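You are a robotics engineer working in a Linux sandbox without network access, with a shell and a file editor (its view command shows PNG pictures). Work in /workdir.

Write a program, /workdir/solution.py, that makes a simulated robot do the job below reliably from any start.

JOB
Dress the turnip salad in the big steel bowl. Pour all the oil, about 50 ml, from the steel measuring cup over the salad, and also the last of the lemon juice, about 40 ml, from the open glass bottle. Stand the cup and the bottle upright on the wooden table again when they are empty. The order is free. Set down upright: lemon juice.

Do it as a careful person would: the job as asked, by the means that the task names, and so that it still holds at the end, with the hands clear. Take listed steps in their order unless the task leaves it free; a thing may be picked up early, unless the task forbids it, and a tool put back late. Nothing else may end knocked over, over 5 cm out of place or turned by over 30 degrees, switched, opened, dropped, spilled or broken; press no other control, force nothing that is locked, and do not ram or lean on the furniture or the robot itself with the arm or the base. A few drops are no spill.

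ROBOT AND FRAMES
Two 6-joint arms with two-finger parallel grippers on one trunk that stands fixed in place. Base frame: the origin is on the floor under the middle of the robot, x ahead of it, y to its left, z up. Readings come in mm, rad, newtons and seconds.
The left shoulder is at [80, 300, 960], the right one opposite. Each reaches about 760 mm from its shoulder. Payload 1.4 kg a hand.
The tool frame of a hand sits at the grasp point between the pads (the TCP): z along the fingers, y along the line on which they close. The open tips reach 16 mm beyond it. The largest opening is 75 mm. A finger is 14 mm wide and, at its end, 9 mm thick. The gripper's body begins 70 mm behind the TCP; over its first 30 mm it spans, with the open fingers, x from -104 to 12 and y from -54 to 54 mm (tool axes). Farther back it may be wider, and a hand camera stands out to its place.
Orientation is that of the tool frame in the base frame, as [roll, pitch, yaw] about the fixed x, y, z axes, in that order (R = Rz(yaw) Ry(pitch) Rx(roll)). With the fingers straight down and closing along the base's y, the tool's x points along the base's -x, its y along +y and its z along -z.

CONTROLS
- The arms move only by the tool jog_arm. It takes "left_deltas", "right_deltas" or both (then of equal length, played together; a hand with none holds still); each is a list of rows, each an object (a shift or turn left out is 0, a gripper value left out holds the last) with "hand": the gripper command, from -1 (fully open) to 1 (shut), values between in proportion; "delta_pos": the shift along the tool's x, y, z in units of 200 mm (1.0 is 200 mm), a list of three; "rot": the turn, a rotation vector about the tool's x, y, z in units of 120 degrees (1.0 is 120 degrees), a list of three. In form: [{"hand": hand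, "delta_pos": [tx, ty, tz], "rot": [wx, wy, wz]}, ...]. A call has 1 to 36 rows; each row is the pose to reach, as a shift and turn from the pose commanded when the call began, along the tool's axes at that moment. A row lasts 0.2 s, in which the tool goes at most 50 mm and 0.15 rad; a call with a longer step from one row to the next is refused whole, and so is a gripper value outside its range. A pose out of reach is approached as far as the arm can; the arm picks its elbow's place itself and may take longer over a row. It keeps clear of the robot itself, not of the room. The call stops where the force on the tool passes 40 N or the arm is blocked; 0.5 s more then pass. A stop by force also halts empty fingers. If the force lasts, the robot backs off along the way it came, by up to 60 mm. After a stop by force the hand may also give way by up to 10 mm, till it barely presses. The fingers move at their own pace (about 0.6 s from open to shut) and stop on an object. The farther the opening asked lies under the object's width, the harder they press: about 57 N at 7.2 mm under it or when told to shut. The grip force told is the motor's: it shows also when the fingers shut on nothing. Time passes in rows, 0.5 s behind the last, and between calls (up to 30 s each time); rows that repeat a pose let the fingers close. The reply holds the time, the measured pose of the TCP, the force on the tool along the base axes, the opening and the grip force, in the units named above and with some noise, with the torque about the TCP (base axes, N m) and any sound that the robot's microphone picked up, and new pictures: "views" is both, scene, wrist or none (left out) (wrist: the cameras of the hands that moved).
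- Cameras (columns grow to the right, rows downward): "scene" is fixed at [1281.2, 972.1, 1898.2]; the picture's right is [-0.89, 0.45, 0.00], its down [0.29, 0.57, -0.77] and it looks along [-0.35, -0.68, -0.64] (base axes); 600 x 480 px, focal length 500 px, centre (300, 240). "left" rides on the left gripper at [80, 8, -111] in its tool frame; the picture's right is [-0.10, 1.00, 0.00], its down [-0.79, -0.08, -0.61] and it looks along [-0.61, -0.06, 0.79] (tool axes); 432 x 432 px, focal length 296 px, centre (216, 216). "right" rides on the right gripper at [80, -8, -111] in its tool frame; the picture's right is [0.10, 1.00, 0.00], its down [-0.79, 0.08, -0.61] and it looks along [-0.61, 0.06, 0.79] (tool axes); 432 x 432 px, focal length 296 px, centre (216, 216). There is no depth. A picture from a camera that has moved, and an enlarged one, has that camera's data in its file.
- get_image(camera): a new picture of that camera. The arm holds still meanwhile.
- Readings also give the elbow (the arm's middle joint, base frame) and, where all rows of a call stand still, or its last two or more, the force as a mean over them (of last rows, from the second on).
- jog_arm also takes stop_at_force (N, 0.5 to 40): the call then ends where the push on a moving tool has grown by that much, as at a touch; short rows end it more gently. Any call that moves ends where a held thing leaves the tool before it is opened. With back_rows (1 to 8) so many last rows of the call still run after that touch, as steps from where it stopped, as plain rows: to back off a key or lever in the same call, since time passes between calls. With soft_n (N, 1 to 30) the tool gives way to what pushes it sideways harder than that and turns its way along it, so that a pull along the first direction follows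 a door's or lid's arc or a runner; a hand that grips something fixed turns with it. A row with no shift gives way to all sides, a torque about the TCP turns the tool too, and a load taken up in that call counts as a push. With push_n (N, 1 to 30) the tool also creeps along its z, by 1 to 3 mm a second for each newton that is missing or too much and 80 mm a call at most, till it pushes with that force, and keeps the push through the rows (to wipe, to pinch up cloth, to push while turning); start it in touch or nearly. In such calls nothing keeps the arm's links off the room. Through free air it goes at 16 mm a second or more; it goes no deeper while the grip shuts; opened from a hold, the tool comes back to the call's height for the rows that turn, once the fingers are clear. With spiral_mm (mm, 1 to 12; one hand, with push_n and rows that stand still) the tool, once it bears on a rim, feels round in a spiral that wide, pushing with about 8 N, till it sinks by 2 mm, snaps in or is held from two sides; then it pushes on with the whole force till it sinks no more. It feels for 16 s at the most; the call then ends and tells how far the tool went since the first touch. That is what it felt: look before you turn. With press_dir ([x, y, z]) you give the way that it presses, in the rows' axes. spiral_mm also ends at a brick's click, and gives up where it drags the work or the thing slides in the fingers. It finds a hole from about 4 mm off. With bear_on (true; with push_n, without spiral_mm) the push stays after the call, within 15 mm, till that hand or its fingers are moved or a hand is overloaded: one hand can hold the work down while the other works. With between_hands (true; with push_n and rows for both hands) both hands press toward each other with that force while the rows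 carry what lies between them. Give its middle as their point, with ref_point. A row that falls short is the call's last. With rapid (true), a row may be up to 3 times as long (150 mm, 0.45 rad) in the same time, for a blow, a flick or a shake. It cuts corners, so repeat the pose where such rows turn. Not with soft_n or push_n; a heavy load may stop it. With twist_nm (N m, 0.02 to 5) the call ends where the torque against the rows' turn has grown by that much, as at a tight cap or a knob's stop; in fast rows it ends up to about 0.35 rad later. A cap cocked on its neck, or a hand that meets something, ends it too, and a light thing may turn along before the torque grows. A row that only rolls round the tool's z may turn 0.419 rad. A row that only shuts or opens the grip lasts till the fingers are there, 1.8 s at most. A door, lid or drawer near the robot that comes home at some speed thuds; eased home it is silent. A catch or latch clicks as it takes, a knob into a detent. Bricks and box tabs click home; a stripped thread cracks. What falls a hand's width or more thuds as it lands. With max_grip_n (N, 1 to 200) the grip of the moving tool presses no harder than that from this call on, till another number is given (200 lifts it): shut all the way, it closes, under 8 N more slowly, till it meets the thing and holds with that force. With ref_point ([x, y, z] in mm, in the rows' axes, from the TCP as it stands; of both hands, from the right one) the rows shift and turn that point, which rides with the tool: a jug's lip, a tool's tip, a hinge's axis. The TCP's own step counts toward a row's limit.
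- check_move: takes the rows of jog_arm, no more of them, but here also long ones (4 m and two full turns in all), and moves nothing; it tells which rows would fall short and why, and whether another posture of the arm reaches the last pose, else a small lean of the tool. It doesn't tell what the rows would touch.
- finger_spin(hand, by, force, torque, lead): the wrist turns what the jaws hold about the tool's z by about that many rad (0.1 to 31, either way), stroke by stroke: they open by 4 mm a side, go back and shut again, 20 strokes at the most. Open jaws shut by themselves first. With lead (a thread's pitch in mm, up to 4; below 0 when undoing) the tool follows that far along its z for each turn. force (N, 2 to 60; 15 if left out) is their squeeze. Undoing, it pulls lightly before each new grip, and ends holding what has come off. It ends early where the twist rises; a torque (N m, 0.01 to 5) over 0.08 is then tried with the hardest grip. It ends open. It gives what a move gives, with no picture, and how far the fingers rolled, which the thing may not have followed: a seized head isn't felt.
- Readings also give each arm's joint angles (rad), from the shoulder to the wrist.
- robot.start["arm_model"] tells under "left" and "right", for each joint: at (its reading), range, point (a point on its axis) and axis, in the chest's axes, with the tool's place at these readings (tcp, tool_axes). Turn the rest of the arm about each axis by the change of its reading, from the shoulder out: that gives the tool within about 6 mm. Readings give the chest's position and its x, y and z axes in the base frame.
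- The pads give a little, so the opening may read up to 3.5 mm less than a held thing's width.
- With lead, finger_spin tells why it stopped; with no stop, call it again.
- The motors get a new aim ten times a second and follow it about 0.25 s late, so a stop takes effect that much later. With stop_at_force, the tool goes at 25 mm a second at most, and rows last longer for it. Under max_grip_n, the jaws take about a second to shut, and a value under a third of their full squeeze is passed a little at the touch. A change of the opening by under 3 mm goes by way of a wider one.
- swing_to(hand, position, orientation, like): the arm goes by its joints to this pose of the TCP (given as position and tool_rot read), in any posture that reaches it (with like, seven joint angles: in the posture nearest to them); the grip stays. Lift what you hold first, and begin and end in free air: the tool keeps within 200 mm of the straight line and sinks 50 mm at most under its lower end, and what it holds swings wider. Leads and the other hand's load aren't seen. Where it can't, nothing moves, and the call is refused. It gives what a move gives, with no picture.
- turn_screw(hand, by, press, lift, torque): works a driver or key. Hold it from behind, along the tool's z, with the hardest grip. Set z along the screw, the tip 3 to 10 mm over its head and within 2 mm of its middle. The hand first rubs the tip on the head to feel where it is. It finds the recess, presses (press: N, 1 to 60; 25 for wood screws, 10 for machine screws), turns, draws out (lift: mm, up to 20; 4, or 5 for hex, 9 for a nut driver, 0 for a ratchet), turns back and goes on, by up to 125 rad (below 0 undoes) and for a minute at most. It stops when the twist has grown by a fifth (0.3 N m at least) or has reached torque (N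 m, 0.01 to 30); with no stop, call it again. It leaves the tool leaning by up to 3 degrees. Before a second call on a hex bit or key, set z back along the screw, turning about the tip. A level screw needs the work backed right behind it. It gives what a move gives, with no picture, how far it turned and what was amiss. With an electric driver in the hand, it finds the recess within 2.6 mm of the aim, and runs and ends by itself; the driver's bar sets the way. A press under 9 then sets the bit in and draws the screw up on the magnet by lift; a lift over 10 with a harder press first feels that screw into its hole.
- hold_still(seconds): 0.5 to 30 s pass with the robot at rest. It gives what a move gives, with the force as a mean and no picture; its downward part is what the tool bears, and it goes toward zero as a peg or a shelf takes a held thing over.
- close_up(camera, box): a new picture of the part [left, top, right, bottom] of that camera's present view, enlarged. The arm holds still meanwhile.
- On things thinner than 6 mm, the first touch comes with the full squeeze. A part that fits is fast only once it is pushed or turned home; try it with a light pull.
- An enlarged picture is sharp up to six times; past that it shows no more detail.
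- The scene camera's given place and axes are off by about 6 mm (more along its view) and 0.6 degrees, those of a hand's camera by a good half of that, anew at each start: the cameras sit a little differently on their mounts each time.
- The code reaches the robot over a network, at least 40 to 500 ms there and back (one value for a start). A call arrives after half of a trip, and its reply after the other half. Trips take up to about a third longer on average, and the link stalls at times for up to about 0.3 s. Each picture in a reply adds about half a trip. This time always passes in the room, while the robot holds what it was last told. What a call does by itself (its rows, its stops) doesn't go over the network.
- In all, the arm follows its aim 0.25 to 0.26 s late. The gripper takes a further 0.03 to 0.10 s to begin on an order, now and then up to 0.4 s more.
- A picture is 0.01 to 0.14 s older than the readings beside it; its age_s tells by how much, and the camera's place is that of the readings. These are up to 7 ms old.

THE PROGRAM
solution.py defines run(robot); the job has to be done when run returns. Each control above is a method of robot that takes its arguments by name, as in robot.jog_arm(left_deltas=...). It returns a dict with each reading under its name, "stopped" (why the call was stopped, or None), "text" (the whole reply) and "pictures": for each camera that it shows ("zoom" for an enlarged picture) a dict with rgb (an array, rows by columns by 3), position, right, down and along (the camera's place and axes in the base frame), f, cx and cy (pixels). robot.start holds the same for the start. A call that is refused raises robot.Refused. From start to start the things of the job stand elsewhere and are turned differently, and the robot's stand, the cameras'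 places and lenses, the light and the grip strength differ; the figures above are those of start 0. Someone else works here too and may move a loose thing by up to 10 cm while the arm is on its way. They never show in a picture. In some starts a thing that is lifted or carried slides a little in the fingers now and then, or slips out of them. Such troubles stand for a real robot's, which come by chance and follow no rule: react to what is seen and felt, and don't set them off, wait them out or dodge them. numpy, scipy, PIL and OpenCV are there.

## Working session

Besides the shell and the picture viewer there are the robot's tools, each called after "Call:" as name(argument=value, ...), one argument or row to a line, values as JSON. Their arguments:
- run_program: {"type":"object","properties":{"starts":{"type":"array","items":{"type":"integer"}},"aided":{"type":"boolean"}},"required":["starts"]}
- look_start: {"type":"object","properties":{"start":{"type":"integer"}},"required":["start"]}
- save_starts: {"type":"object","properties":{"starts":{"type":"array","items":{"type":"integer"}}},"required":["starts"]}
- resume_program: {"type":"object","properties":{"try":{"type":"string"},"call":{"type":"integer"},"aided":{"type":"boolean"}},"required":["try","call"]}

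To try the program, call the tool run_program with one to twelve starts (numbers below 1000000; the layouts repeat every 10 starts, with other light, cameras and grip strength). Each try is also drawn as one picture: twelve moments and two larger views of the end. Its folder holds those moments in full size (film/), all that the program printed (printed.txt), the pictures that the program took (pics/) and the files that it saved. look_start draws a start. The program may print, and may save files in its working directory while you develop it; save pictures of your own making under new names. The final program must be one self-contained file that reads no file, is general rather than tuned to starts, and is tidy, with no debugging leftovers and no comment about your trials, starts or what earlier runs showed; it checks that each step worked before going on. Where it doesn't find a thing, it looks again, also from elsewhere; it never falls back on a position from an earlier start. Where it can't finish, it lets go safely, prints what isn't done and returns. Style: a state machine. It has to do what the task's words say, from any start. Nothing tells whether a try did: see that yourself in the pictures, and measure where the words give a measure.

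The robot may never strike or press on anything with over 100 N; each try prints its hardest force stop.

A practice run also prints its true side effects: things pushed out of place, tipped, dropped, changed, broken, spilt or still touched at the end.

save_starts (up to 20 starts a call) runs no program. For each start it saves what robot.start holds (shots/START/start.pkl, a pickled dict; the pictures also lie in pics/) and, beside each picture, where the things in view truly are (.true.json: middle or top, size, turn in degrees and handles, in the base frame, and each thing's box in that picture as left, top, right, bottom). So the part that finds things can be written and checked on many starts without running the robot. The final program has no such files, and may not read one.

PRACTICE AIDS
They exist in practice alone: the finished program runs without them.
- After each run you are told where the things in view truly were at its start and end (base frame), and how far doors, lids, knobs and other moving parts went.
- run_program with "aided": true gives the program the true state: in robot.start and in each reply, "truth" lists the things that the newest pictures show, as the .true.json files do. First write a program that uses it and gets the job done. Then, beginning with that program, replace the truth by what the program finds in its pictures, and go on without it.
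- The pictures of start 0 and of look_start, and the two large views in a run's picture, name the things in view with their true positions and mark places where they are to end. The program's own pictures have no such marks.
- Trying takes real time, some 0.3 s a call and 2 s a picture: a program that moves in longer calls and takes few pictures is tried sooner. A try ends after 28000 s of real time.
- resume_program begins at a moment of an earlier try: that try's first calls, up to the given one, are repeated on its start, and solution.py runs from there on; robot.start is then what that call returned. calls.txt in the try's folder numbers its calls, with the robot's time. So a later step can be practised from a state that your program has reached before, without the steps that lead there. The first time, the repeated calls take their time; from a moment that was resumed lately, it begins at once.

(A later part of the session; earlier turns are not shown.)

Call:
run_program(
  starts=[0],
  aided=true,
)

```text
start 0: the program ran to its end; ended at 12 s after 7 calls; force stops 0; side effects: measuring cup is still touched; picture: runs/003_start0/film.png
truly, at the start (base frame, mm): measuring cup middle [642.0, 225.0, 916.0], turned -31.0 degrees; steel salad bowl middle [582.0, -75.0, 953.0], turned 85.0 degrees; prep table top [946.0, 58.0, 890.0], turned 90.0 degrees; lemon juice bottle middle [578.0, -412.0, 984.0], turned -101.0 degrees; small glass prep bowl middle [753.0, 370.0, 913.0], turned 90.0 degrees; lemon juice bottle cap middle [770.0, -330.0, 901.0], turned 90.0 degrees; small glass prep bowl middle [764.0, 473.0, 913.0], turned 130.0 degrees; measuring tablespoon middle [832.0, 163.0, 900.0], turned 38.0 degrees
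truly, at the end (base frame, mm): measuring cup middle [656.0, 220.0, 918.0], turned -26.0 degrees; steel salad bowl middle [582.0, -75.0, 953.0], turned 85.0 degrees; prep table top [946.0, 58.0, 890.0], turned 90.0 degrees; lemon juice bottle middle [578.0, -412.0, 984.0], turned -101.0 degrees; small glass prep bowl middle [753.0, 370.0, 913.0], turned 90.0 degrees; measuring tablespoon middle [832.0, 163.0, 900.0], turned 38.0 degrees; small glass prep bowl middle [849.0, 261.0, 913.0], turned 170.0 degrees; small glass prep bowl middle [764.0, 473.0, 913.0], turned 130.0 degrees; lemon juice bottle cap middle [770.0, -330.0, 901.0], turned 90.0 degrees; measuring teaspoon middle [959.0, 148.0, 897.0], turned 15.0 degrees; black spatula middle [928.0, 57.0, 896.0], turned 6.0 degrees; serving spoon middle [970.0, 380.0, 901.0], turned 98.0 degrees
 array([1281.2,  972.1, 1898.2]), 'right': array([-0.892,  0.453,  0.   ]), 'down': array([ 0.291,  0.574, -0.765]), 'along': array([-0.346, -0.682, -0.644]), 'f': 2402.0, 'cx': 300.0, 'cy': 648.0, 'age_s': 0.032, 'rgb': (480, 600, 3)}
{'position': array([1281.2,  972.1, 1898.2]), 'right': array([-0.892,  0.453,  0.   ]), 'down': array([ 0.291,  0.574, -0.765]), 'along': array([-0.346, -0.682, -0.644]), 'f': 1847.7, 'cx': 126.5, 'cy': 339.7, 'age_s': 0.021, 'rgb': (480, 600, 3)}
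3.69 times; it has an f, cx and cy of its own
left cmd [ 398.6  297.6 1165. ] err [  -0.5    0.3 -154.1] [-0.382 -0.915 -0.495] [-4.8, -1.0, -1.5] None
right cmd [ 398.2 -303.1 1164.4] err [  11.4    0.3 -153.6] [-0.324 -4.125 -0.103] [-5.1, 0.8, -2.9] None
clock: 3.7
left_position: [398.1, 297.9, 1010.9]
left_tool_rot: [-3.135, 0.016, 3.133]
left_contact_force: [-4.8, -1.0, -1.5]
left_wrist_torque: [0.0, -0.07, 0.01]
left_gripper_width: 75.0
left_grip_force: 0.0
left_joint angles: [0.003, 0.438, 0.0, 1.164, 1.525, 1.564, -0.005]
left_elbow: [190.2, 302.0, 1198.7]
left hand out of reach, approached as far as the arm can: row 5 (row 5: joint 4 at its end (1 is at the shoulder); short by 32.0 mm and 0.0 rad)
right_position: [409.6, -302.8, 1010.8]
right_tool_rot: [-3.136, 0.072, 3.14]
right_contact_force: [-5.1, 0.8, -2.9]
right_wrist_torque: [-0.05, -0.39, 0.02]
right_gripper_width: 74.9
right_grip_force: 0.1
right_joint angles: [-0.005, 0.429, 0.0, 1.168, 1.473, 1.576, -0.003]
right_elbow: [187.3, -300.5, 1201.2]
right hand out of reach, approached as far as the arm can: row 5 (row 5: joint 4 at its end (1 is at the shoulder); short by 30.0 mm and 0.0 rad)
left joints allow a turn about the tool's z of: [2.094, -2.094]
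right joints allow a turn about the tool's z of: [2.094, -2.094]
chest position: [-0.1, 0.1, 960.0]
chest axes: [[1.0, 0.0, 0.0], [0.0, 1.0, 0.0], [0.0, 0.0, 1.0]]
left cmd [ 330.  300. 1200.] err [   1.1   -0.5 -156. ] [-0.082  0.191 -0.302] [2.3, 0.4, 3.0] None
right cmd [ 330. -300. 1200.] err [  -1.     1.  -154.4] [-0.394  0.191 -0.274] [2.2, 0.0, 1.4] None
left cmd [ 602.  225. 1060.] err [ -60.1   20.9 -108.4] [ -0.716 -12.717  -0.564] [-11.4, 1.2, -4.1] None
right cmd [ 448. -412. 1110.] err [ -27.4   26.3 -129.7] [-0.42   5.079 -0.242] [-1.5, 2.0, 0.5] None
left cmd [ 622.  225. 1000.] err [-49.4   8.  -82.1] [ -3.498 -15.385  -1.233] [-8.4, 0.1, 4.3] None
right cmd [ 488. -412. 1040.] err [ -35.2   23.9 -129.3] [-0.634  4.863 -0.309] [-4.2, -0.9, 5.5] None
```

```bash
cd /workdir; ls runs/003_start0 runs/003_start0/pics; cat runs/003_start0/calls.txt | cut -c1-200; head -c 1200 runs/003_start0/printed.txt
cat > dev/mont.py <<'EOF'
import sys, numpy as np
from PIL import Image, ImageDraw
def mont(items, out, cols=3, scale=1.0, labels=None):
    ims=[(Image.open(i).convert('RGB') if isinstance(i,str) else Image.fromarray(i)) for i in items]
    ims=[i.resize((int(i.width*scale),int(i.height*scale)),Image.LANCZOS) if scale!=1 else i for i in ims]
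    w=max(i.width for i in ims); h=max(i.height for i in ims); rows=(len(ims)+cols-1)//cols
    M=Image.new('RGB',(w*cols,h*rows)); d=ImageDraw.Draw(M)
    for k,i in enumerate(ims):
        M.paste(i,((k%cols)*w,(k//cols)*h))
        l=labels[k] if labels else (items[k].split('/')[-1] if isinstance(items[k],str) else '')
        d.text(((k%cols)*w+3,(k//cols)*h+3),str(l),fill=(255,0,255))
    M.save(out)
if __name__=='__main__':
    mont(sys.argv[4:],sys.argv[1],int(sys.argv[2]),float(sys.argv[3]))
EOF
python3 dev/mont.py v/a.png 3 1 runs/003_start0/pics/*zoom*.png
```

```text
runs/003_start0:
calls.txt
film
film.png
log.pkl
pics
printed.txt
solution.py

runs/003_start0/pics:
000_left.json
000_left.png
000_right.json
000_right.png
000_scene.json
000_scene.png
001_zoom.json
001_zoom.png
002_zoom.json
002_zoom.png
003_zoom.json
003_zoom.png
004_left.json
004_left.png
004_right.json
004_right.png
005_left.json
005_left.png
005_right.json
005_right.png
005_scene.json
005_scene.png
006_left.json
006_left.png
006_right.json
006_right.png
007_left.json
007_left.png
007_right.json
007_right.png
1 0.3 s close_up
2 0.9 s close_up
3 1.6 s close_up
4 3.7 s jog_arm
5 6.1 s jog_arm
6 9.1 s jog_arm
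7 11.3 s jog_arm
<class 'list'> [{'name': 'measuring cup', 'centre': [642.0, 225.0, 916.0], 'size': [165.0, 78.0, 52.0], 'yaw': -31.0, 'tilt': 0, 'foot_top_z': [890.0, 942.0], 'handles': [[684.0, 200.0, 940.0]]}, {'name': 'steel salad bowl', 'centre': [582.0, -75.0, 953.0], 'size': [244.0, 242.0, 126.0], 'yaw': 85.0, 'tilt': 0, 'foot_top_z': [890.0, 1016.0]}, {'name': 'prep table', 'top': [946.0, 58.0, 890.0], 'size': [1160.0, 910.0], 'yaw': 90.0}, {'name': 'lemon juice bottle', 'centre': [578.0, -412.0, 984.0], 'size': [60.0, 60.0, 188.0], 'yaw': -101.0, 'tilt': 0, 'foot_top_z': [890.0, 1078.0]}, {'name': 'small glass prep 
{'position': array([1281.2,  972.1, 1898.2]), 'right': array([-0.892,  0.453,  0.   ]), 'down': array([ 0.291,  0.574, -0.765]), 'along': array([-0.346, -0.682, -0.644]), 'f': 2402.0, 'cx': -108.0, 'cy': 4.8, 'age_s': 0.04, 'rgb': (480, 600, 3)}
{'position': array([1281.2,  972.1, 1898.2]), 'right': array([-0.892,  0.453,  0.   ]), 'down': array([ 0.291,  0.574, -0.765]), 'along': array([-0.346, -0.682, -0.644]), 'f': 2402.0, 'cx': 300.0, 'cy': 648.0, 'age_s': 0.032, 'rgb': (480, 600, 3)}
{'position': array([1281.2,  972.1, 1898.2]), 'right': array([-0.892,  0.453,  0.   ]), 'd
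```

View /workdir/v/a.png

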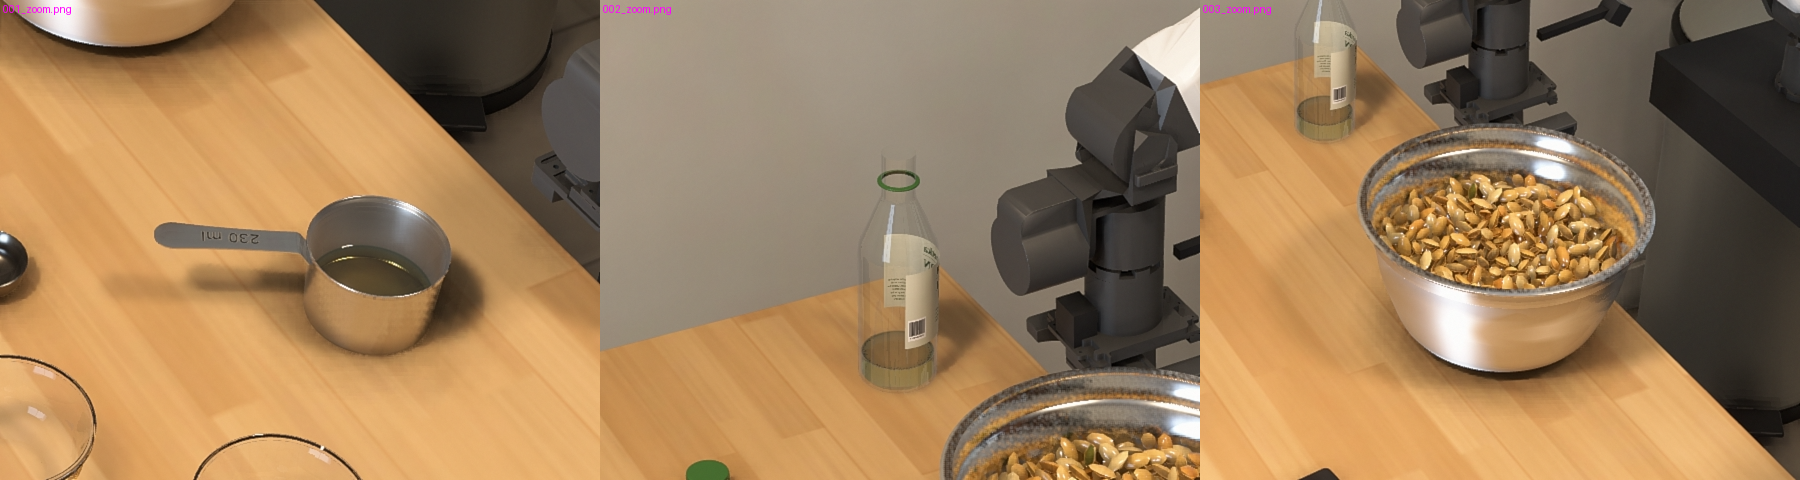

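View /workdir/runs/003_start0/film.png

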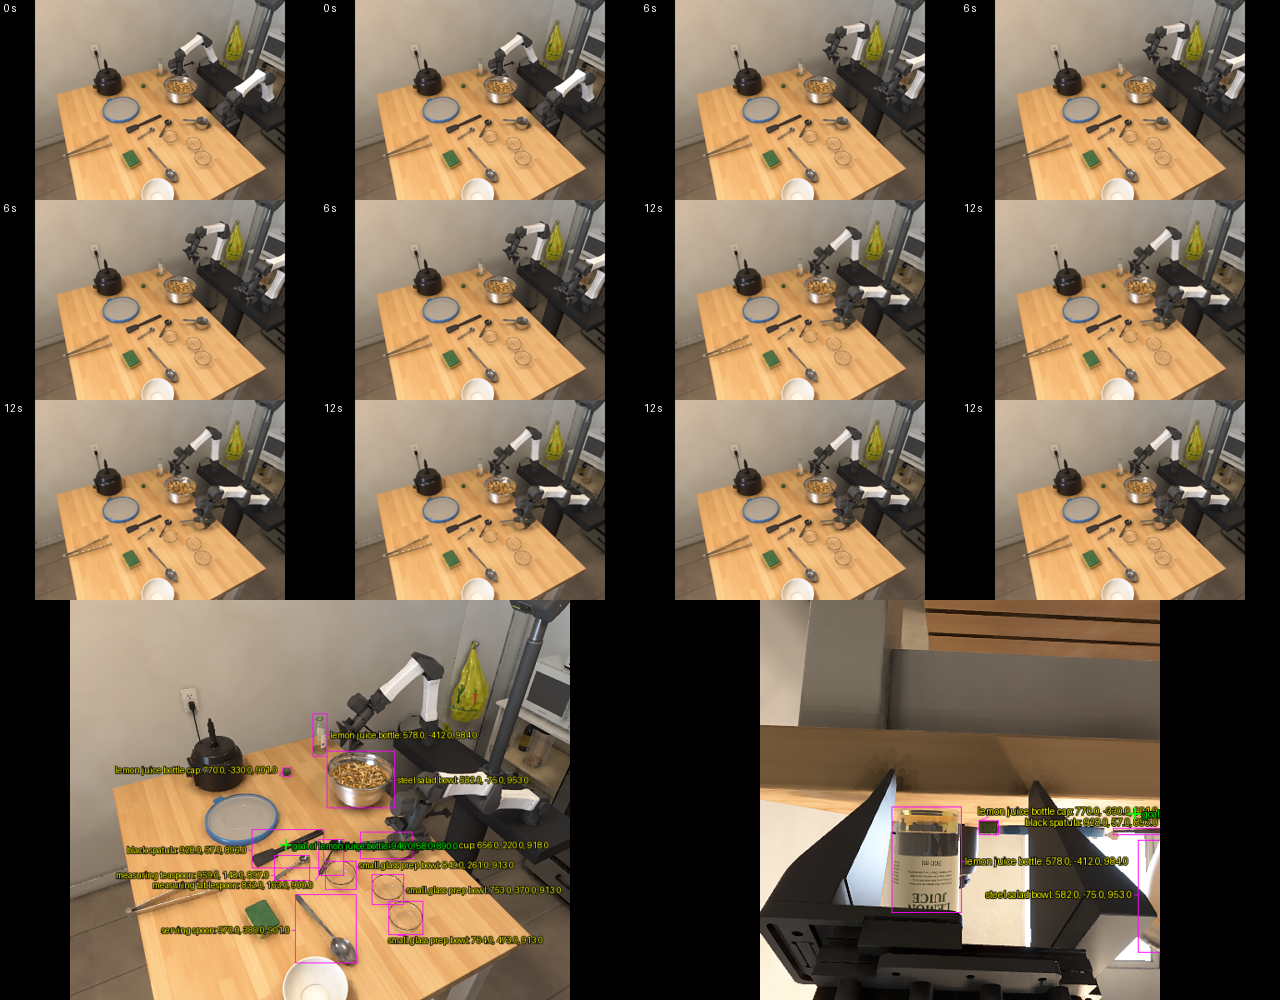

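```bash
cd /workdir
python3 - <<'EOF'
import pickle,sys,numpy as np
np.set_printoptions(precision=2,suppress=True)
for s in range(3):
  d=pickle.load(open(f'/workdir/shots/{s}/start.pkl','rb'))
  for side in ('left','right'):
    m=d['arm_model'][side]; P=np.array(m['point']); A=np.array(m['axis']); R=np.array(m['tool_axes']).T; tcp=np.array(m['tcp'])
    # wrist centre
    t=np.linalg.lstsq(np.c_[A[5],-A[6]],P[6]-P[5],rcond=None)[0]; W=P[5]+t[0]*A[5]
    print(side,R.T@(tcp-W),np.linalg.norm(W-P[4]),R.T@(P[5]-W),R.T@(P[6]-W),R.T@(P[4]-W))
EOF
python3 - <<'EOF'
import pickle
log=pickle.load(open('/workdir/runs/003_start0/log.pkl','rb'))
print(log[0].keys()); print(log[3].keys())
print(log[-1]['text'])
print(log[-1]['truth'][:3])
EOF
```

```text
left [ 43.98  -0.02 166.24] 74.07032870649707 [-39.44   0.22  -0.  ] [ 0.    0.03 35.23] [  0.06  -0.65 -74.06]
right [ 43.98   0.02 166.27] 74.01043654974548 [-39.48  -0.19  -0.  ] [ 0.   -0.03 35.29] [  0.03  -0.4  -74.01]
left [ 44.02  -0.06 166.31] 73.98621202490318 [-31.15  24.24  -0.  ] [-0.02 -0.02 35.32] [  0.15   0.22 -73.98]
right [ 43.98  -0.02 166.34] 73.9793057839084 [-39.57  -0.18   0.  ] [-0.    0.06 35.32] [ -0.03   0.56 -73.98]
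left [ 44.     0.02 166.33] 73.98229962486816 [-39.46   0.17   0.  ] [ 0.    0.03 35.32] [ -0.     0.51 -73.98]
right [ 43.99   0.04 166.27] 74.0064945896143 [-39.49  -0.2    0.  ] [-0.  -0.  35.3] [  0.02   0.54 -74.01]
dict_keys(['stopped', 'text', '4.80 times; it has an f, cx and cy of its own', 'truth', 'pictures'])
dict_keys(['stopped', 'text', 'clock', 'left_position', 'left_tool_rot', 'left_contact_force', 'left_wrist_torque', 'left_gripper_width', 'left_grip_force', 'left_joint angles', 'left_elbow', 'left hand out of reach, approached as far as the arm can', 'right_position', 'right_tool_rot', 'right_contact_force', 'right_wrist_torque', 'right_gripper_width', 'right_grip_force', 'right_joint angles', 'right_elbow', 'right hand out of reach, approached as far as the arm can', "left joints allow a turn about the tool's z of", "right joints allow a turn about the tool's z of", 'chest position', 'chest axes', 'truth', 'pictures'])
clock: 11.3
left_position: [572.6, 233.0, 917.9]
left_tool_rot: [-3.082, 0.269, 3.128]
left_contact_force: [-8.4, 0.1, 4.3]
left_wrist_torque: [-0.1, -0.59, -0.1]
left_gripper_width: 75.0
left_grip_force: 0.0
left_joint angles: [0.112, 1.105, 0.0, 0.374, 1.391, 1.538, 0.094]
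left_elbow: [315.8, 273.3, 1080.8]
right_position: [452.8, -388.1, 910.7]
right_tool_rot: [-3.124, 0.875, -3.133]
right_contact_force: [-4.2, -0.9, 5.5]
right_wrist_torque: [0.25, -0.02, 0.24]
right_gripper_width: 74.8
right_grip_force: 0.0
right_joint angles: [-0.286, 0.038, 0.0, 2.286, -0.042, 1.363, -0.192]
right_elbow: [89.1, -309.1, 1224.9]
left joints allow a turn about the tool's z of: [2.094, -1.92]
right joints allow a turn about the tool's z of: [2.269, -1.92]
chest position: [-0.5, 0.0, 960.0]
chest axes: [[1.0, 0.0, 0.0004], [0.0, 1.0, 0.0001], [-0.0004, -0.0001, 1.0]]
[{'name': 'measuring cup', 'centre': [655.0, 220.0, 918.0], 'size': [165.0, 78.0, 52.0], 'yaw': -27.0, 'tilt': 15, 'foot_top_z': [873.0, 963.0], 'handles': [[699.0, 192.0, 935.0]]}, {'name': 'steel salad bowl', 'centre': [582.0, -75.0, 953.0], 'size': [244.0, 242.0, 126.0], 'yaw': 85.0, 'tilt': 0, 'foot_top_z': [890.0, 1016.0]}, {'name': 'prep table', 'top': [946.0, 58.0, 890.0], 'size': [1160.0, 910.0], 'yaw': 90.0}]
```

```bash
cd /workdir && cat > dev/k.py <<'EOF'
import numpy as np
from scipy.spatial.transform import Rotation as Rot
UP=np.array([0,0,1.])
def turn(axis, angle):
    a=np.asarray(angle,float); c,s=np.cos(a),np.sin(a)
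    i='xyz'.index(axis); j,k=(i+1)%3,(i+2)%3
    R=np.zeros(a.shape+(3,3)); R[...,i,i]=1; R[...,j,j]=c; R[...,k,k]=c; R[...,j,k]=-s; R[...,k,j]=s
    return R
L1,L2,L3,BEND=264.0,252.3,74.0,0.240
TOOL=np.array([44.,0,166.3])
LO=np.array([-2.58,-1.536,0.035,-1.536,-1.536,-2.059]); HI=np.array([2.58,2.059,3.054,1.536,1.536,2.059])
def ik(side,p,R):
    base=np.array([60,300. if side=='left' else -300.,960])
    W=p-R@TOOL-base
    a1=np.arctan2(W[...,1],W[...,0])
    M=turn('z',-a1)@R
    L=-np.arcsin(np.clip(M[...,1,2],-1,1)); S=np.arctan2(M[...,0,2],M[...,2,2])
    S=np.where(S<-np.pi/2,S+2*np.pi,S)
    phi=np.arctan2(M[...,1,0],M[...,1,1])
    u=np.hypot(W[...,0],W[...,1])-20-L3*np.sin(S); v=W[...,2]-L3*np.cos(S)
    d=np.hypot(u,v)
    c=(d*d-L1*L1-L2*L2)/(2*L1*L2); e=np.arccos(np.clip(c,-1,1))
    a2=np.arctan2(u,v)-np.arctan2(L2*np.sin(e),L1+L2*np.cos(e)); a3=e+BEND
    q=np.stack([a1,a2,a3,S-a2-a3,L,phi],-1)
    m=np.minimum(q-LO,HI-q).min(-1)
    m=np.minimum(m,(L1+L2-d)/150)
    return q,m
EOF
python3 - <<'EOF'
import sys; sys.path.insert(0,'/workdir/dev')
from k import *
import pickle
log=pickle.load(open('/workdir/runs/003_start0/log.pkl','rb'))
np.set_printoptions(precision=3,suppress=True,linewidth=200)
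for r in log[3:]:
    for s in ('left','right'):
        print(ik(s,np.array(r[s+'_position']),Rot.from_euler('xyz',r[s+'_tool_rot']).as_matrix())[0],np.array(r[s+'_joint angles'])[[0,1,3,4,5,6]])
# min needed misalignment of the closing axis for handle grasp
D=np.radians
print('yaw ',list(range(-180,180,15)))
for x in (440,480,520,560,600,640,680):
    row=[]
    for yaw in range(-180,180,15):
        h=np.array([np.cos(D(yaw)),np.sin(D(yaw)),0]); c=np.array([x,250,930.])-44*h; p=c+62*h
        b,e,dl,s=np.meshgrid(D(np.arange(-70,71,5)),D(np.arange(-25,26,5)),D(np.arange(-40,41,5)),[0,np.pi],indexing='ij')
        R=turn('z',D(yaw)+dl+s)@turn('x',e)@turn('y',np.pi-b)
        q,m=ik('left',p,R); q2,m2=ik('left',p+[0,0,40],R)
        body=p+R@np.array([-104,0,-85.]); cam=p+R@np.array([80,0,-111.])
        ok=(m>0.08)&(m2>0.08)&(body[...,2]>950)&(cam[...,2]>950)
        cost=np.degrees(np.hypot(e,dl/2))
        row.append(int(cost[ok].min()) if ok.any() else -1)
    print(x,np.array(row))
EOF
```

```text
[-0.004  0.436  1.165  1.525  0.007  0.005] [ 0.003  0.438  1.164  1.525  1.564 -0.005]
[-0.005  0.428  1.169  1.472  0.005 -0.003] [-0.005  0.429  1.168  1.473  1.576 -0.003]
[-0.    -0.207  1.769  1.147  0.003  0.004] [ 0.    -0.206  1.77   1.147  1.567 -0.003]
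[ 0.01  -0.213  1.767  1.155  0.012  0.01 ] [ 0.01  -0.215  1.768  1.154  1.583  0.01 ]
[-0.107  0.969  0.494  1.457 -0.01  -0.096] [0.106 0.97  0.49  1.459 1.58  0.096]
[-0.298 -0.127  2.094  0.411 -0.201 -0.216] [-0.298 -0.126  2.093  0.414  1.37  -0.216]
[-0.111  1.101  0.381  1.386  0.033 -0.094] [0.112 1.105 0.374 1.391 1.538 0.094]
[-0.285  0.039  2.287 -0.041 -0.207 -0.191] [-0.286  0.038  2.286 -0.042  1.363 -0.192]
yaw  [-180, -165, -150, -135, -120, -105, -90, -75, -60, -45, -30, -15, 0, 15, 30, 45, 60, 75, 90, 105, 120, 135, 150, 165]
440 [0 0 0 0 0 0 0 0 0 0 0 0 0 0 0 0 0 0 0 0 0 0 0 0]
480 [0 0 0 0 0 0 0 0 0 0 0 0 0 0 0 0 0 0 0 0 0 0 0 0]
520 [0 0 0 0 0 2 2 0 0 0 0 0 0 0 0 0 0 2 5 0 0 0 0 0]
560 [0 0 0 0 0 5 5 0 0 0 0 0 0 0 0 0 0 5 7 0 0 0 0 0]
600 [ 0  0  0  0  2  9 11  5  2  0  0  0  0  0  0  0  5  9 11  5  0  0  0  0]
640 [ 0  0  0  5 11 18 18 14  9  5  0  0  0  0  2  7 12 16 19 12  7  0  0  0]
680 [ 0  0  7 12 19 25 26 23 21 20 20 -1 -1 -1 20 20 22 25 26 21 15  9  2  0]
```

```bash
cd /workdir && cat > dev/explore2.py <<'EOF'
import pickle
np.set_printoptions(precision=2,suppress=True,linewidth=160)
D=np.radians
def pose(r, side):
    return np.array(r[side+'_position'],float), Rot.from_euler('xyz', r[side+'_tool_rot']).as_matrix()
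def tool(yaw,pitch,roll=0):
    return turn('z',D(yaw))@turn('y',np.pi-D(pitch))@turn('z',D(roll))
def proj(c,P):
    d=np.asarray(P,float)-c['position']; z=d@c['along']
    return np.array([c['cx']+c['f']*(d@c['right'])/z,c['cy']+c['f']*(d@c['down'])/z])
class Bot:
    def __init__(s,robot): s.robot=robot; s.r=robot.start; s.log=[s.r]
    def go(s,side,p,R,views='wrist',hand=None,speed=35,**kw):
        p=np.array(p,float); p0,R0=pose(s.r,side)
        d=R0.T@(p-p0); w=Rot.from_matrix(R0.T@R).as_rotvec()
        n=max(1,int(np.ceil(np.linalg.norm(d)/speed)),int(np.ceil(np.linalg.norm(w)/0.12)))
        f=np.arange(1,n+1)/n
        q,m=ik(side,p0+f[:,None]*(p-p0),R0@Rot.from_rotvec(f[:,None]*w).as_matrix())
        assert m.min()>0.02,(side,p,m)
        rows=[dict(delta_pos=list(d*k/200),rot=list(w*k/D(120))) for k in list(f)+[1]]
        if hand is not None:
            for r in rows: r['hand']=hand
        kw[side+'_deltas']=rows
        if views: kw['views']=views
        s.r=r=s.robot.jog_arm(**kw); s.log.append(r)
        pm,Rm=pose(r,side); print(len(s.log)-1,side,p,'err',pm-p,np.degrees(Rot.from_matrix(Rm@R.T).as_rotvec()),r[side+'_contact_force'],r[side+'_gripper_width'],r['stopped'])
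        return r
    def zoom(s,name,cam,P,h):
        u,v=proj(cam,P); H,W=cam['rgb'].shape[:2]; hw=h*W/H
        u=np.clip(u,hw,W-hw); v=np.clip(v,h,H-h)
        z=s.robot.close_up(camera=name,box=[int(u-hw),int(v-h),int(u+hw),int(v+h)]); s.log.append(z); return z
def run(robot):
    b=Bot(robot); r=robot.start; sc=r['pictures']['scene']
    T={t['name']:t for t in r['truth']}
    cup=T['measuring cup']; bot=np.array(T['lemon juice bottle']['centre']); bowl=np.array(T['steel salad bowl']['centre'])
    h=np.array([np.cos(D(cup['yaw'])),np.sin(D(cup['yaw'])),0]); c=np.array(cup['centre'])-43.5*h; c[2]=942
    for side,y in (('left',300),('right',-300)):
        p0,R0=pose(b.r,side)
        b.go(side,[p0[0]-10,p0[1],990],tool(0,5),views=None)
        b.go(side,[340,y,1170],tool(0,50))
    b.zoom('scene',sc,[300,300,1220],70)
    b.go('left',[340,300,1170],tool(0,90),views=None)
    b.zoom('scene',sc,[220,300,1190],70)
    b.go('left',[340,300,1170],tool(0,90,90),views=None)
    b.zoom('scene',sc,[220,300,1190],70)
    b.go('left',[340,300,1170],tool(0,50),views=None)
    r=b.go('left',c+[-30,0,130],tool(0,45))
    b.zoom('left',r['pictures']['left'],c,110)
    r=b.go('left',c+[-10,0,70],tool(0,40))
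    yaw=np.degrees(np.arctan2(bot[1]+300,bot[0]-60)); u=np.array([np.cos(D(yaw)),np.sin(D(yaw)),0])
    r=b.go('right',bot-150*u+[0,0,150],tool(yaw,55))
    b.zoom('right',r['pictures']['right'],bot+[0,0,70],50)
    r=b.go('right',bot-100*u+[0,0,40],tool(yaw,65))
    b.zoom('right',r['pictures']['right'],bot+[0,0,70],60)
    r=b.go('right',bot-60*u+[0,0,10],tool(yaw,65))
    pickle.dump(b.log,open('log.pkl','wb'))
EOF
cat dev/k.py dev/explore2.py > solution.py
```

```text
(no output)
```

Call:
run_program(
  starts=[19],
  aided=true,
)

```text
start 19: the program ran to its end; ended at 25 s after 18 calls; force stops 0; side effects: none; picture: runs/004_start19/film.png
truly, at the start (base frame, mm): measuring cup middle [540.0, 248.0, 916.0], turned -38.0 degrees; steel salad bowl middle [532.0, -11.0, 953.0], turned -84.0 degrees; prep table top [896.0, 58.0, 890.0], turned 90.0 degrees; lemon juice bottle middle [531.0, -205.0, 984.0], turned -38.0 degrees; small glass prep bowl middle [703.0, 370.0, 913.0], turned 90.0 degrees; lemon juice bottle cap middle [720.0, -330.0, 901.0], turned 90.0 degrees; small glass prep bowl middle [714.0, 473.0, 913.0], turned 130.0 degrees
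truly, at the end (base frame, mm): measuring cup middle [540.0, 248.0, 916.0], turned -38.0 degrees; steel salad bowl middle [532.0, -11.0, 953.0], turned -84.0 degrees; prep table top [896.0, 58.0, 890.0], turned 90.0 degrees; lemon juice bottle middle [531.0, -205.0, 984.0], turned -38.0 degrees; small glass prep bowl middle [703.0, 370.0, 913.0], turned 90.0 degrees; lemon juice bottle cap middle [720.0, -330.0, 901.0], turned 90.0 degrees; small glass prep bowl middle [714.0, 473.0, 913.0], turned 130.0 degrees; measuring tablespoon middle [782.0, 163.0, 900.0], turned 38.0 degrees; small glass prep bowl middle [799.0, 261.0, 913.0], turned 170.0 degrees; measuring teaspoon middle [909.0, 148.0, 897.0], turned 15.0 degrees
1 left [296.8 298.4 990. ] err [-2.3 -0.1 -4.1] [-0.09  0.7  -0.21] [0.1, 0.0, -1.5] 75.1 None
2 left [ 340.  300. 1170.] err [-0.9 -0.4  0.9] [-0.06  0.38  0.25] [0.0, -0.1, -2.4] 75.1 None
3 right [ 296.9 -300.   990. ] err [-0.1 -0.8 -2.9] [-0.09  0.59  0.08] [-0.7, 0.0, -2.5] 74.9 None
4 right [ 340. -300. 1170.] err [-2.  -1.1 -2.1] [ 0.13  0.61 -0.16] [0.0, 0.8, -2.1] 74.9 None
6 left [ 340.  300. 1170.] err [0.6 0.2 4.9] [-0.11 -0.67 -0.34] [-0.2, -2.6, 1.5] 75.1 None
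8 left [ 340.  300. 1170.] err [0.4 1.  0.1] [-0.11 -0.1   0.18] [0.7, 0.8, 1.9] 75.1 None
10 left [ 340.  300. 1170.] err [-0.2 -0.8 -2.3] [ 0.79 -0.48  0.11] [-1.9, 0.0, -3.7] 75.1 None
11 left [ 475.72  274.78 1072.  ] err [-3.52  0.72 -0.3 ] [-0.27  0.82 -0.06] [-4.2, 1.1, -3.3] 75.1 None
13 left [ 495.72  274.78 1012.  ] err [ 3.38 -0.28  7.  ] [-0.24 -1.31 -0.12] [0.1, 0.0, 1.4] 75.1 None
14 right [ 383.96 -234.66 1134.  ] err [-0.36  1.46  8.7 ] [ 0.03 -1.23 -0.22] [0.5, -0.4, 3.7] 74.9 None
16 right [ 432.97 -224.77 1024.  ] err [-1.07 -0.33  1.9 ] [ 0.1  -0.3  -0.11] [-0.4, -0.5, 1.7] 74.9 None
18 right [ 472.18 -216.86  994.  ] err [-4.78 -0.34 -9.6 ] [-0.04  1.3   0.25] [-3.7, -0.3, -0.1] 74.9 None
```

```bash
cd /workdir && python3 - <<'EOF'
import sys; sys.path.insert(0,'dev')
import pickle, numpy as np, cv2
from k import *
from mont import mont
log=pickle.load(open('runs/004_start19/log.pkl','rb'))
def proj(c,P):
    d=np.asarray(P,float)-c['position']; z=d@c['along']
    return np.stack([c['cx']+c['f']*(d@c['right'])/z,c['cy']+c['f']*(d@c['down'])/z],-1)
ims=[]
for i,j in ((5,4),(7,6),(9,8)):
    c=log[i]['pictures']['zoom']; r=log[j]; p=np.array(r['left_position']); R=Rot.from_euler('xyz',r['left_tool_rot']).as_matrix()
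    im=c['rgb'].copy()
    for P in ([0,0,0],[80,8,-111],[-44,0,-166],[-44,0,-240],[-104,54,-70],[-104,-54,-70],[12,54,-70],[12,-54,-70],[0,37,16],[0,-37,16]):
        u=proj(c,p+R@P); cv2.circle(im,tuple(np.int32(u)),3,(255,0,0),-1)
    ims.append(im); print(c['f']/((p-c['position'])@c['along']))
mont(ims,'v/a.png',3)
EOF
P=runs/004_start19/pics; ls $P; python3 dev/mont.py v/b.png 4 1 $P/002_left.png $P/011_left.png $P/012_zoom.png $P/013_left.png $P/004_right.png $P/014_right.png $P/015_zoom.png $P/016_right.png $P/017_zoom.png $P/018_right.png
```

```text
1.726310701400038
1.7315629344156895
1.7263465542358187
000_left.json
000_left.png
000_right.json
000_right.png
000_scene.json
000_scene.png
002_left.json
002_left.png
005_right.json
005_right.png
006_zoom.json
006_zoom.png
008_zoom.json
008_zoom.png
011_zoom.json
011_zoom.png
013_left.json
013_left.png
015_zoom.json
015_zoom.png
016_left.json
016_left.png
017_right.json
017_right.png
018_zoom.json
018_zoom.png
019_right.json
019_right.png
020_zoom.json
020_zoom.png
021_right.json
021_right.pngTraceback (most recent call last):
  File "/workdir/dev/mont.py", line 14, in <module>
    mont(sys.argv[4:],sys.argv[1],int(sys.argv[2]),float(sys.argv[3]))
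    ~~~~^^^^^^^^^^^^^^^^^^^^^^^^^^^^^^^^^^^^^^^^^^^^^^^^^^^^^^^^^^^^^^
  File "/workdir/dev/mont.py", line 4, in mont
    ims=[(Image.open(i).convert('RGB') if isinstance(i,str) else Image.fromarray(i)) for i in items]
          ~~~~~~~~~~^^^
    fp = builtins.open(filename, "rb")
FileNotFoundError: [Errno 2] No such file or directory: 'runs/004_start19/pics/011_left.png'
```

View /workdir/v/a.png

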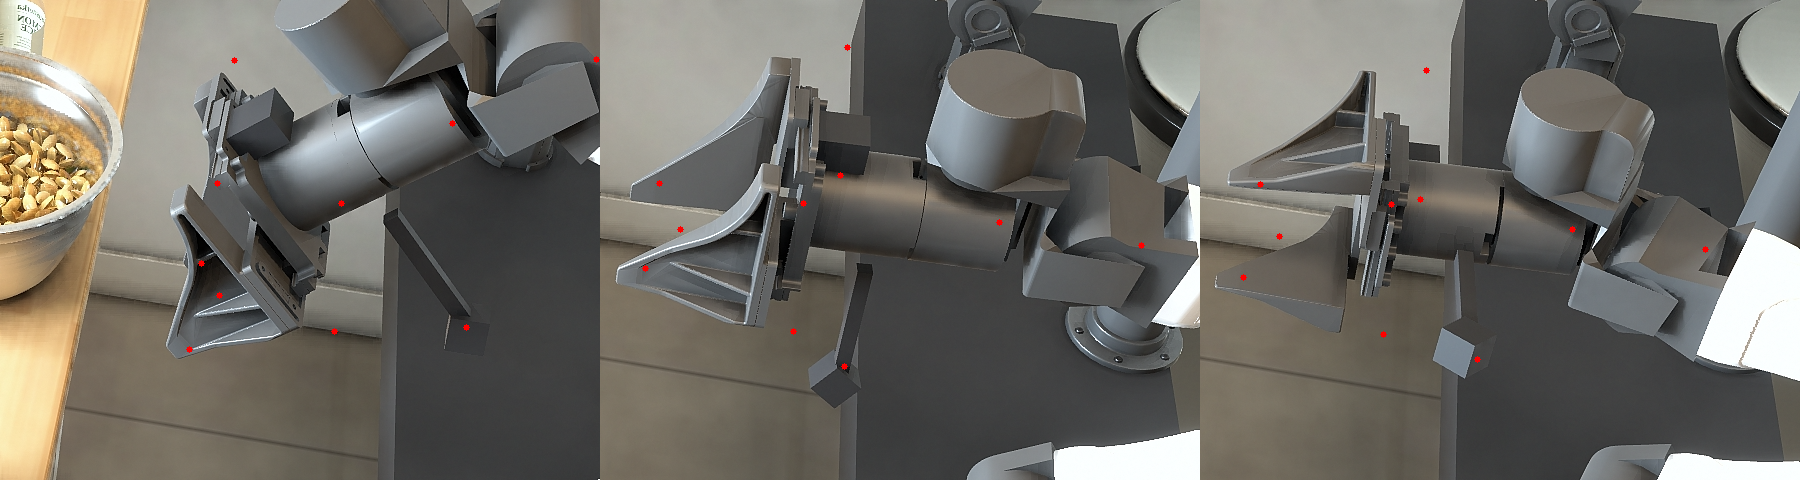

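View /workdir/v/b.png

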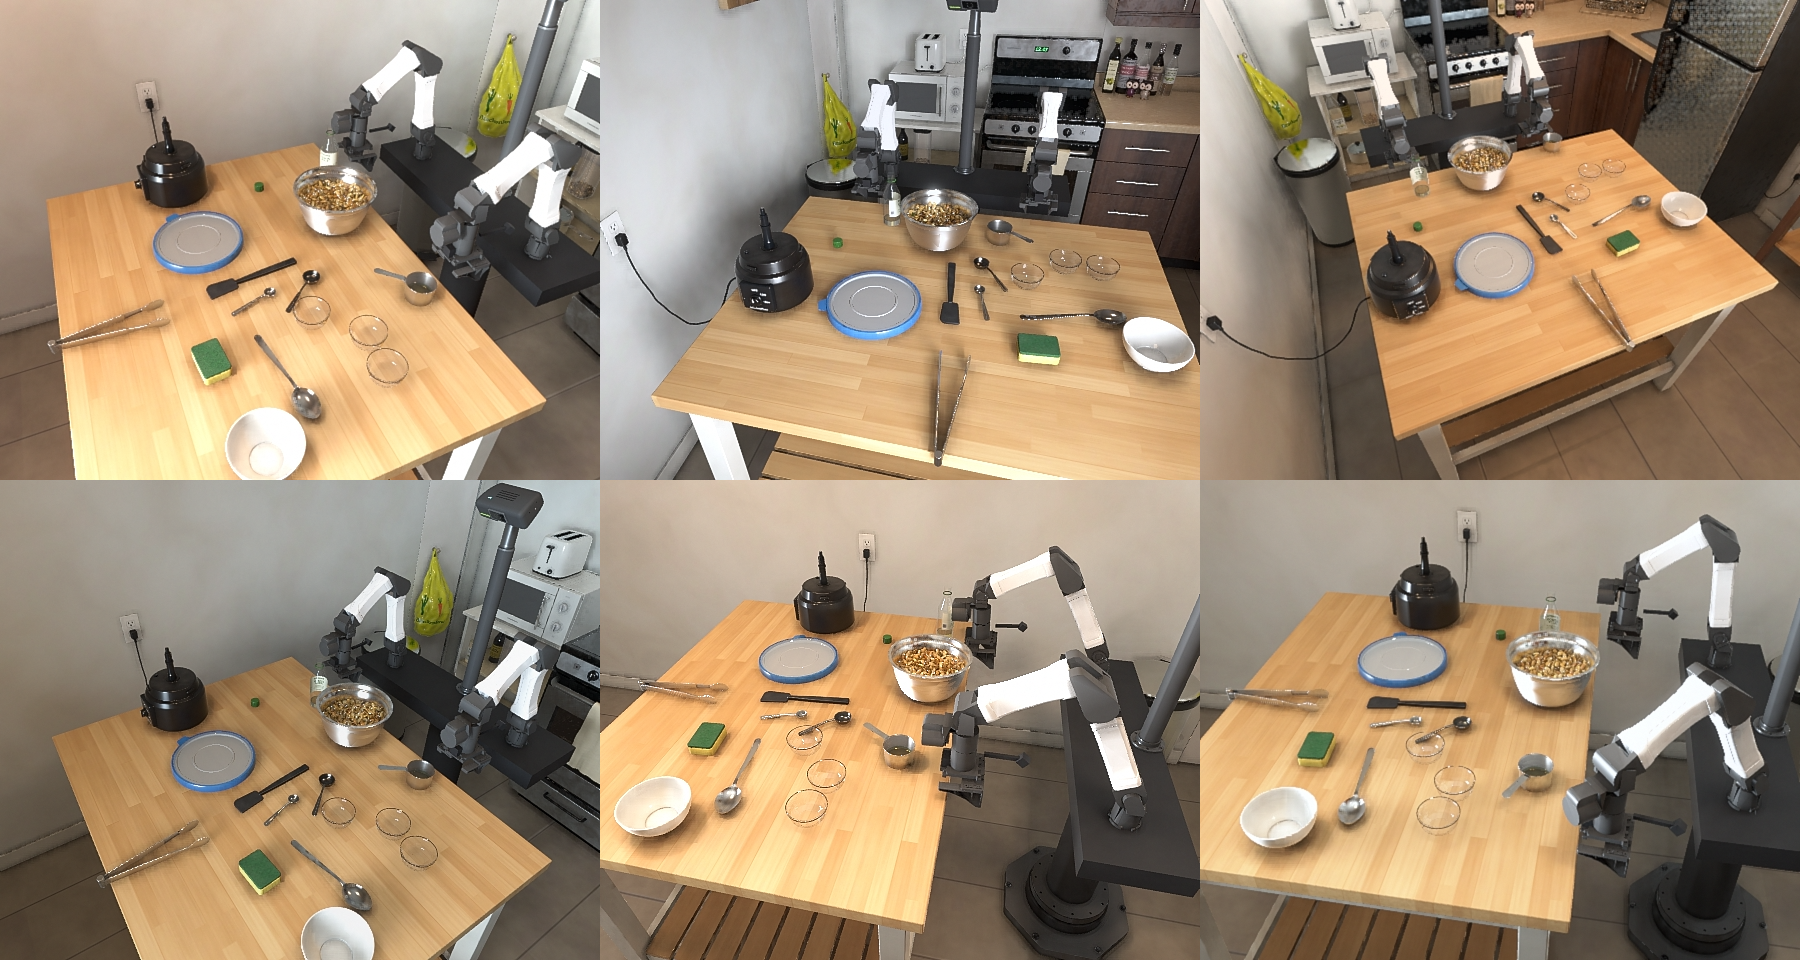

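```bash
cd /workdir; P=runs/004_start19/pics; python3 dev/mont.py v/b.png 5 0.85 $P/002_left.png $P/013_left.png $P/015_zoom.png $P/016_left.png $P/005_right.png $P/017_right.png $P/018_zoom.png $P/019_right.png $P/020_zoom.png $P/021_right.png
```

```text
(no output)
```

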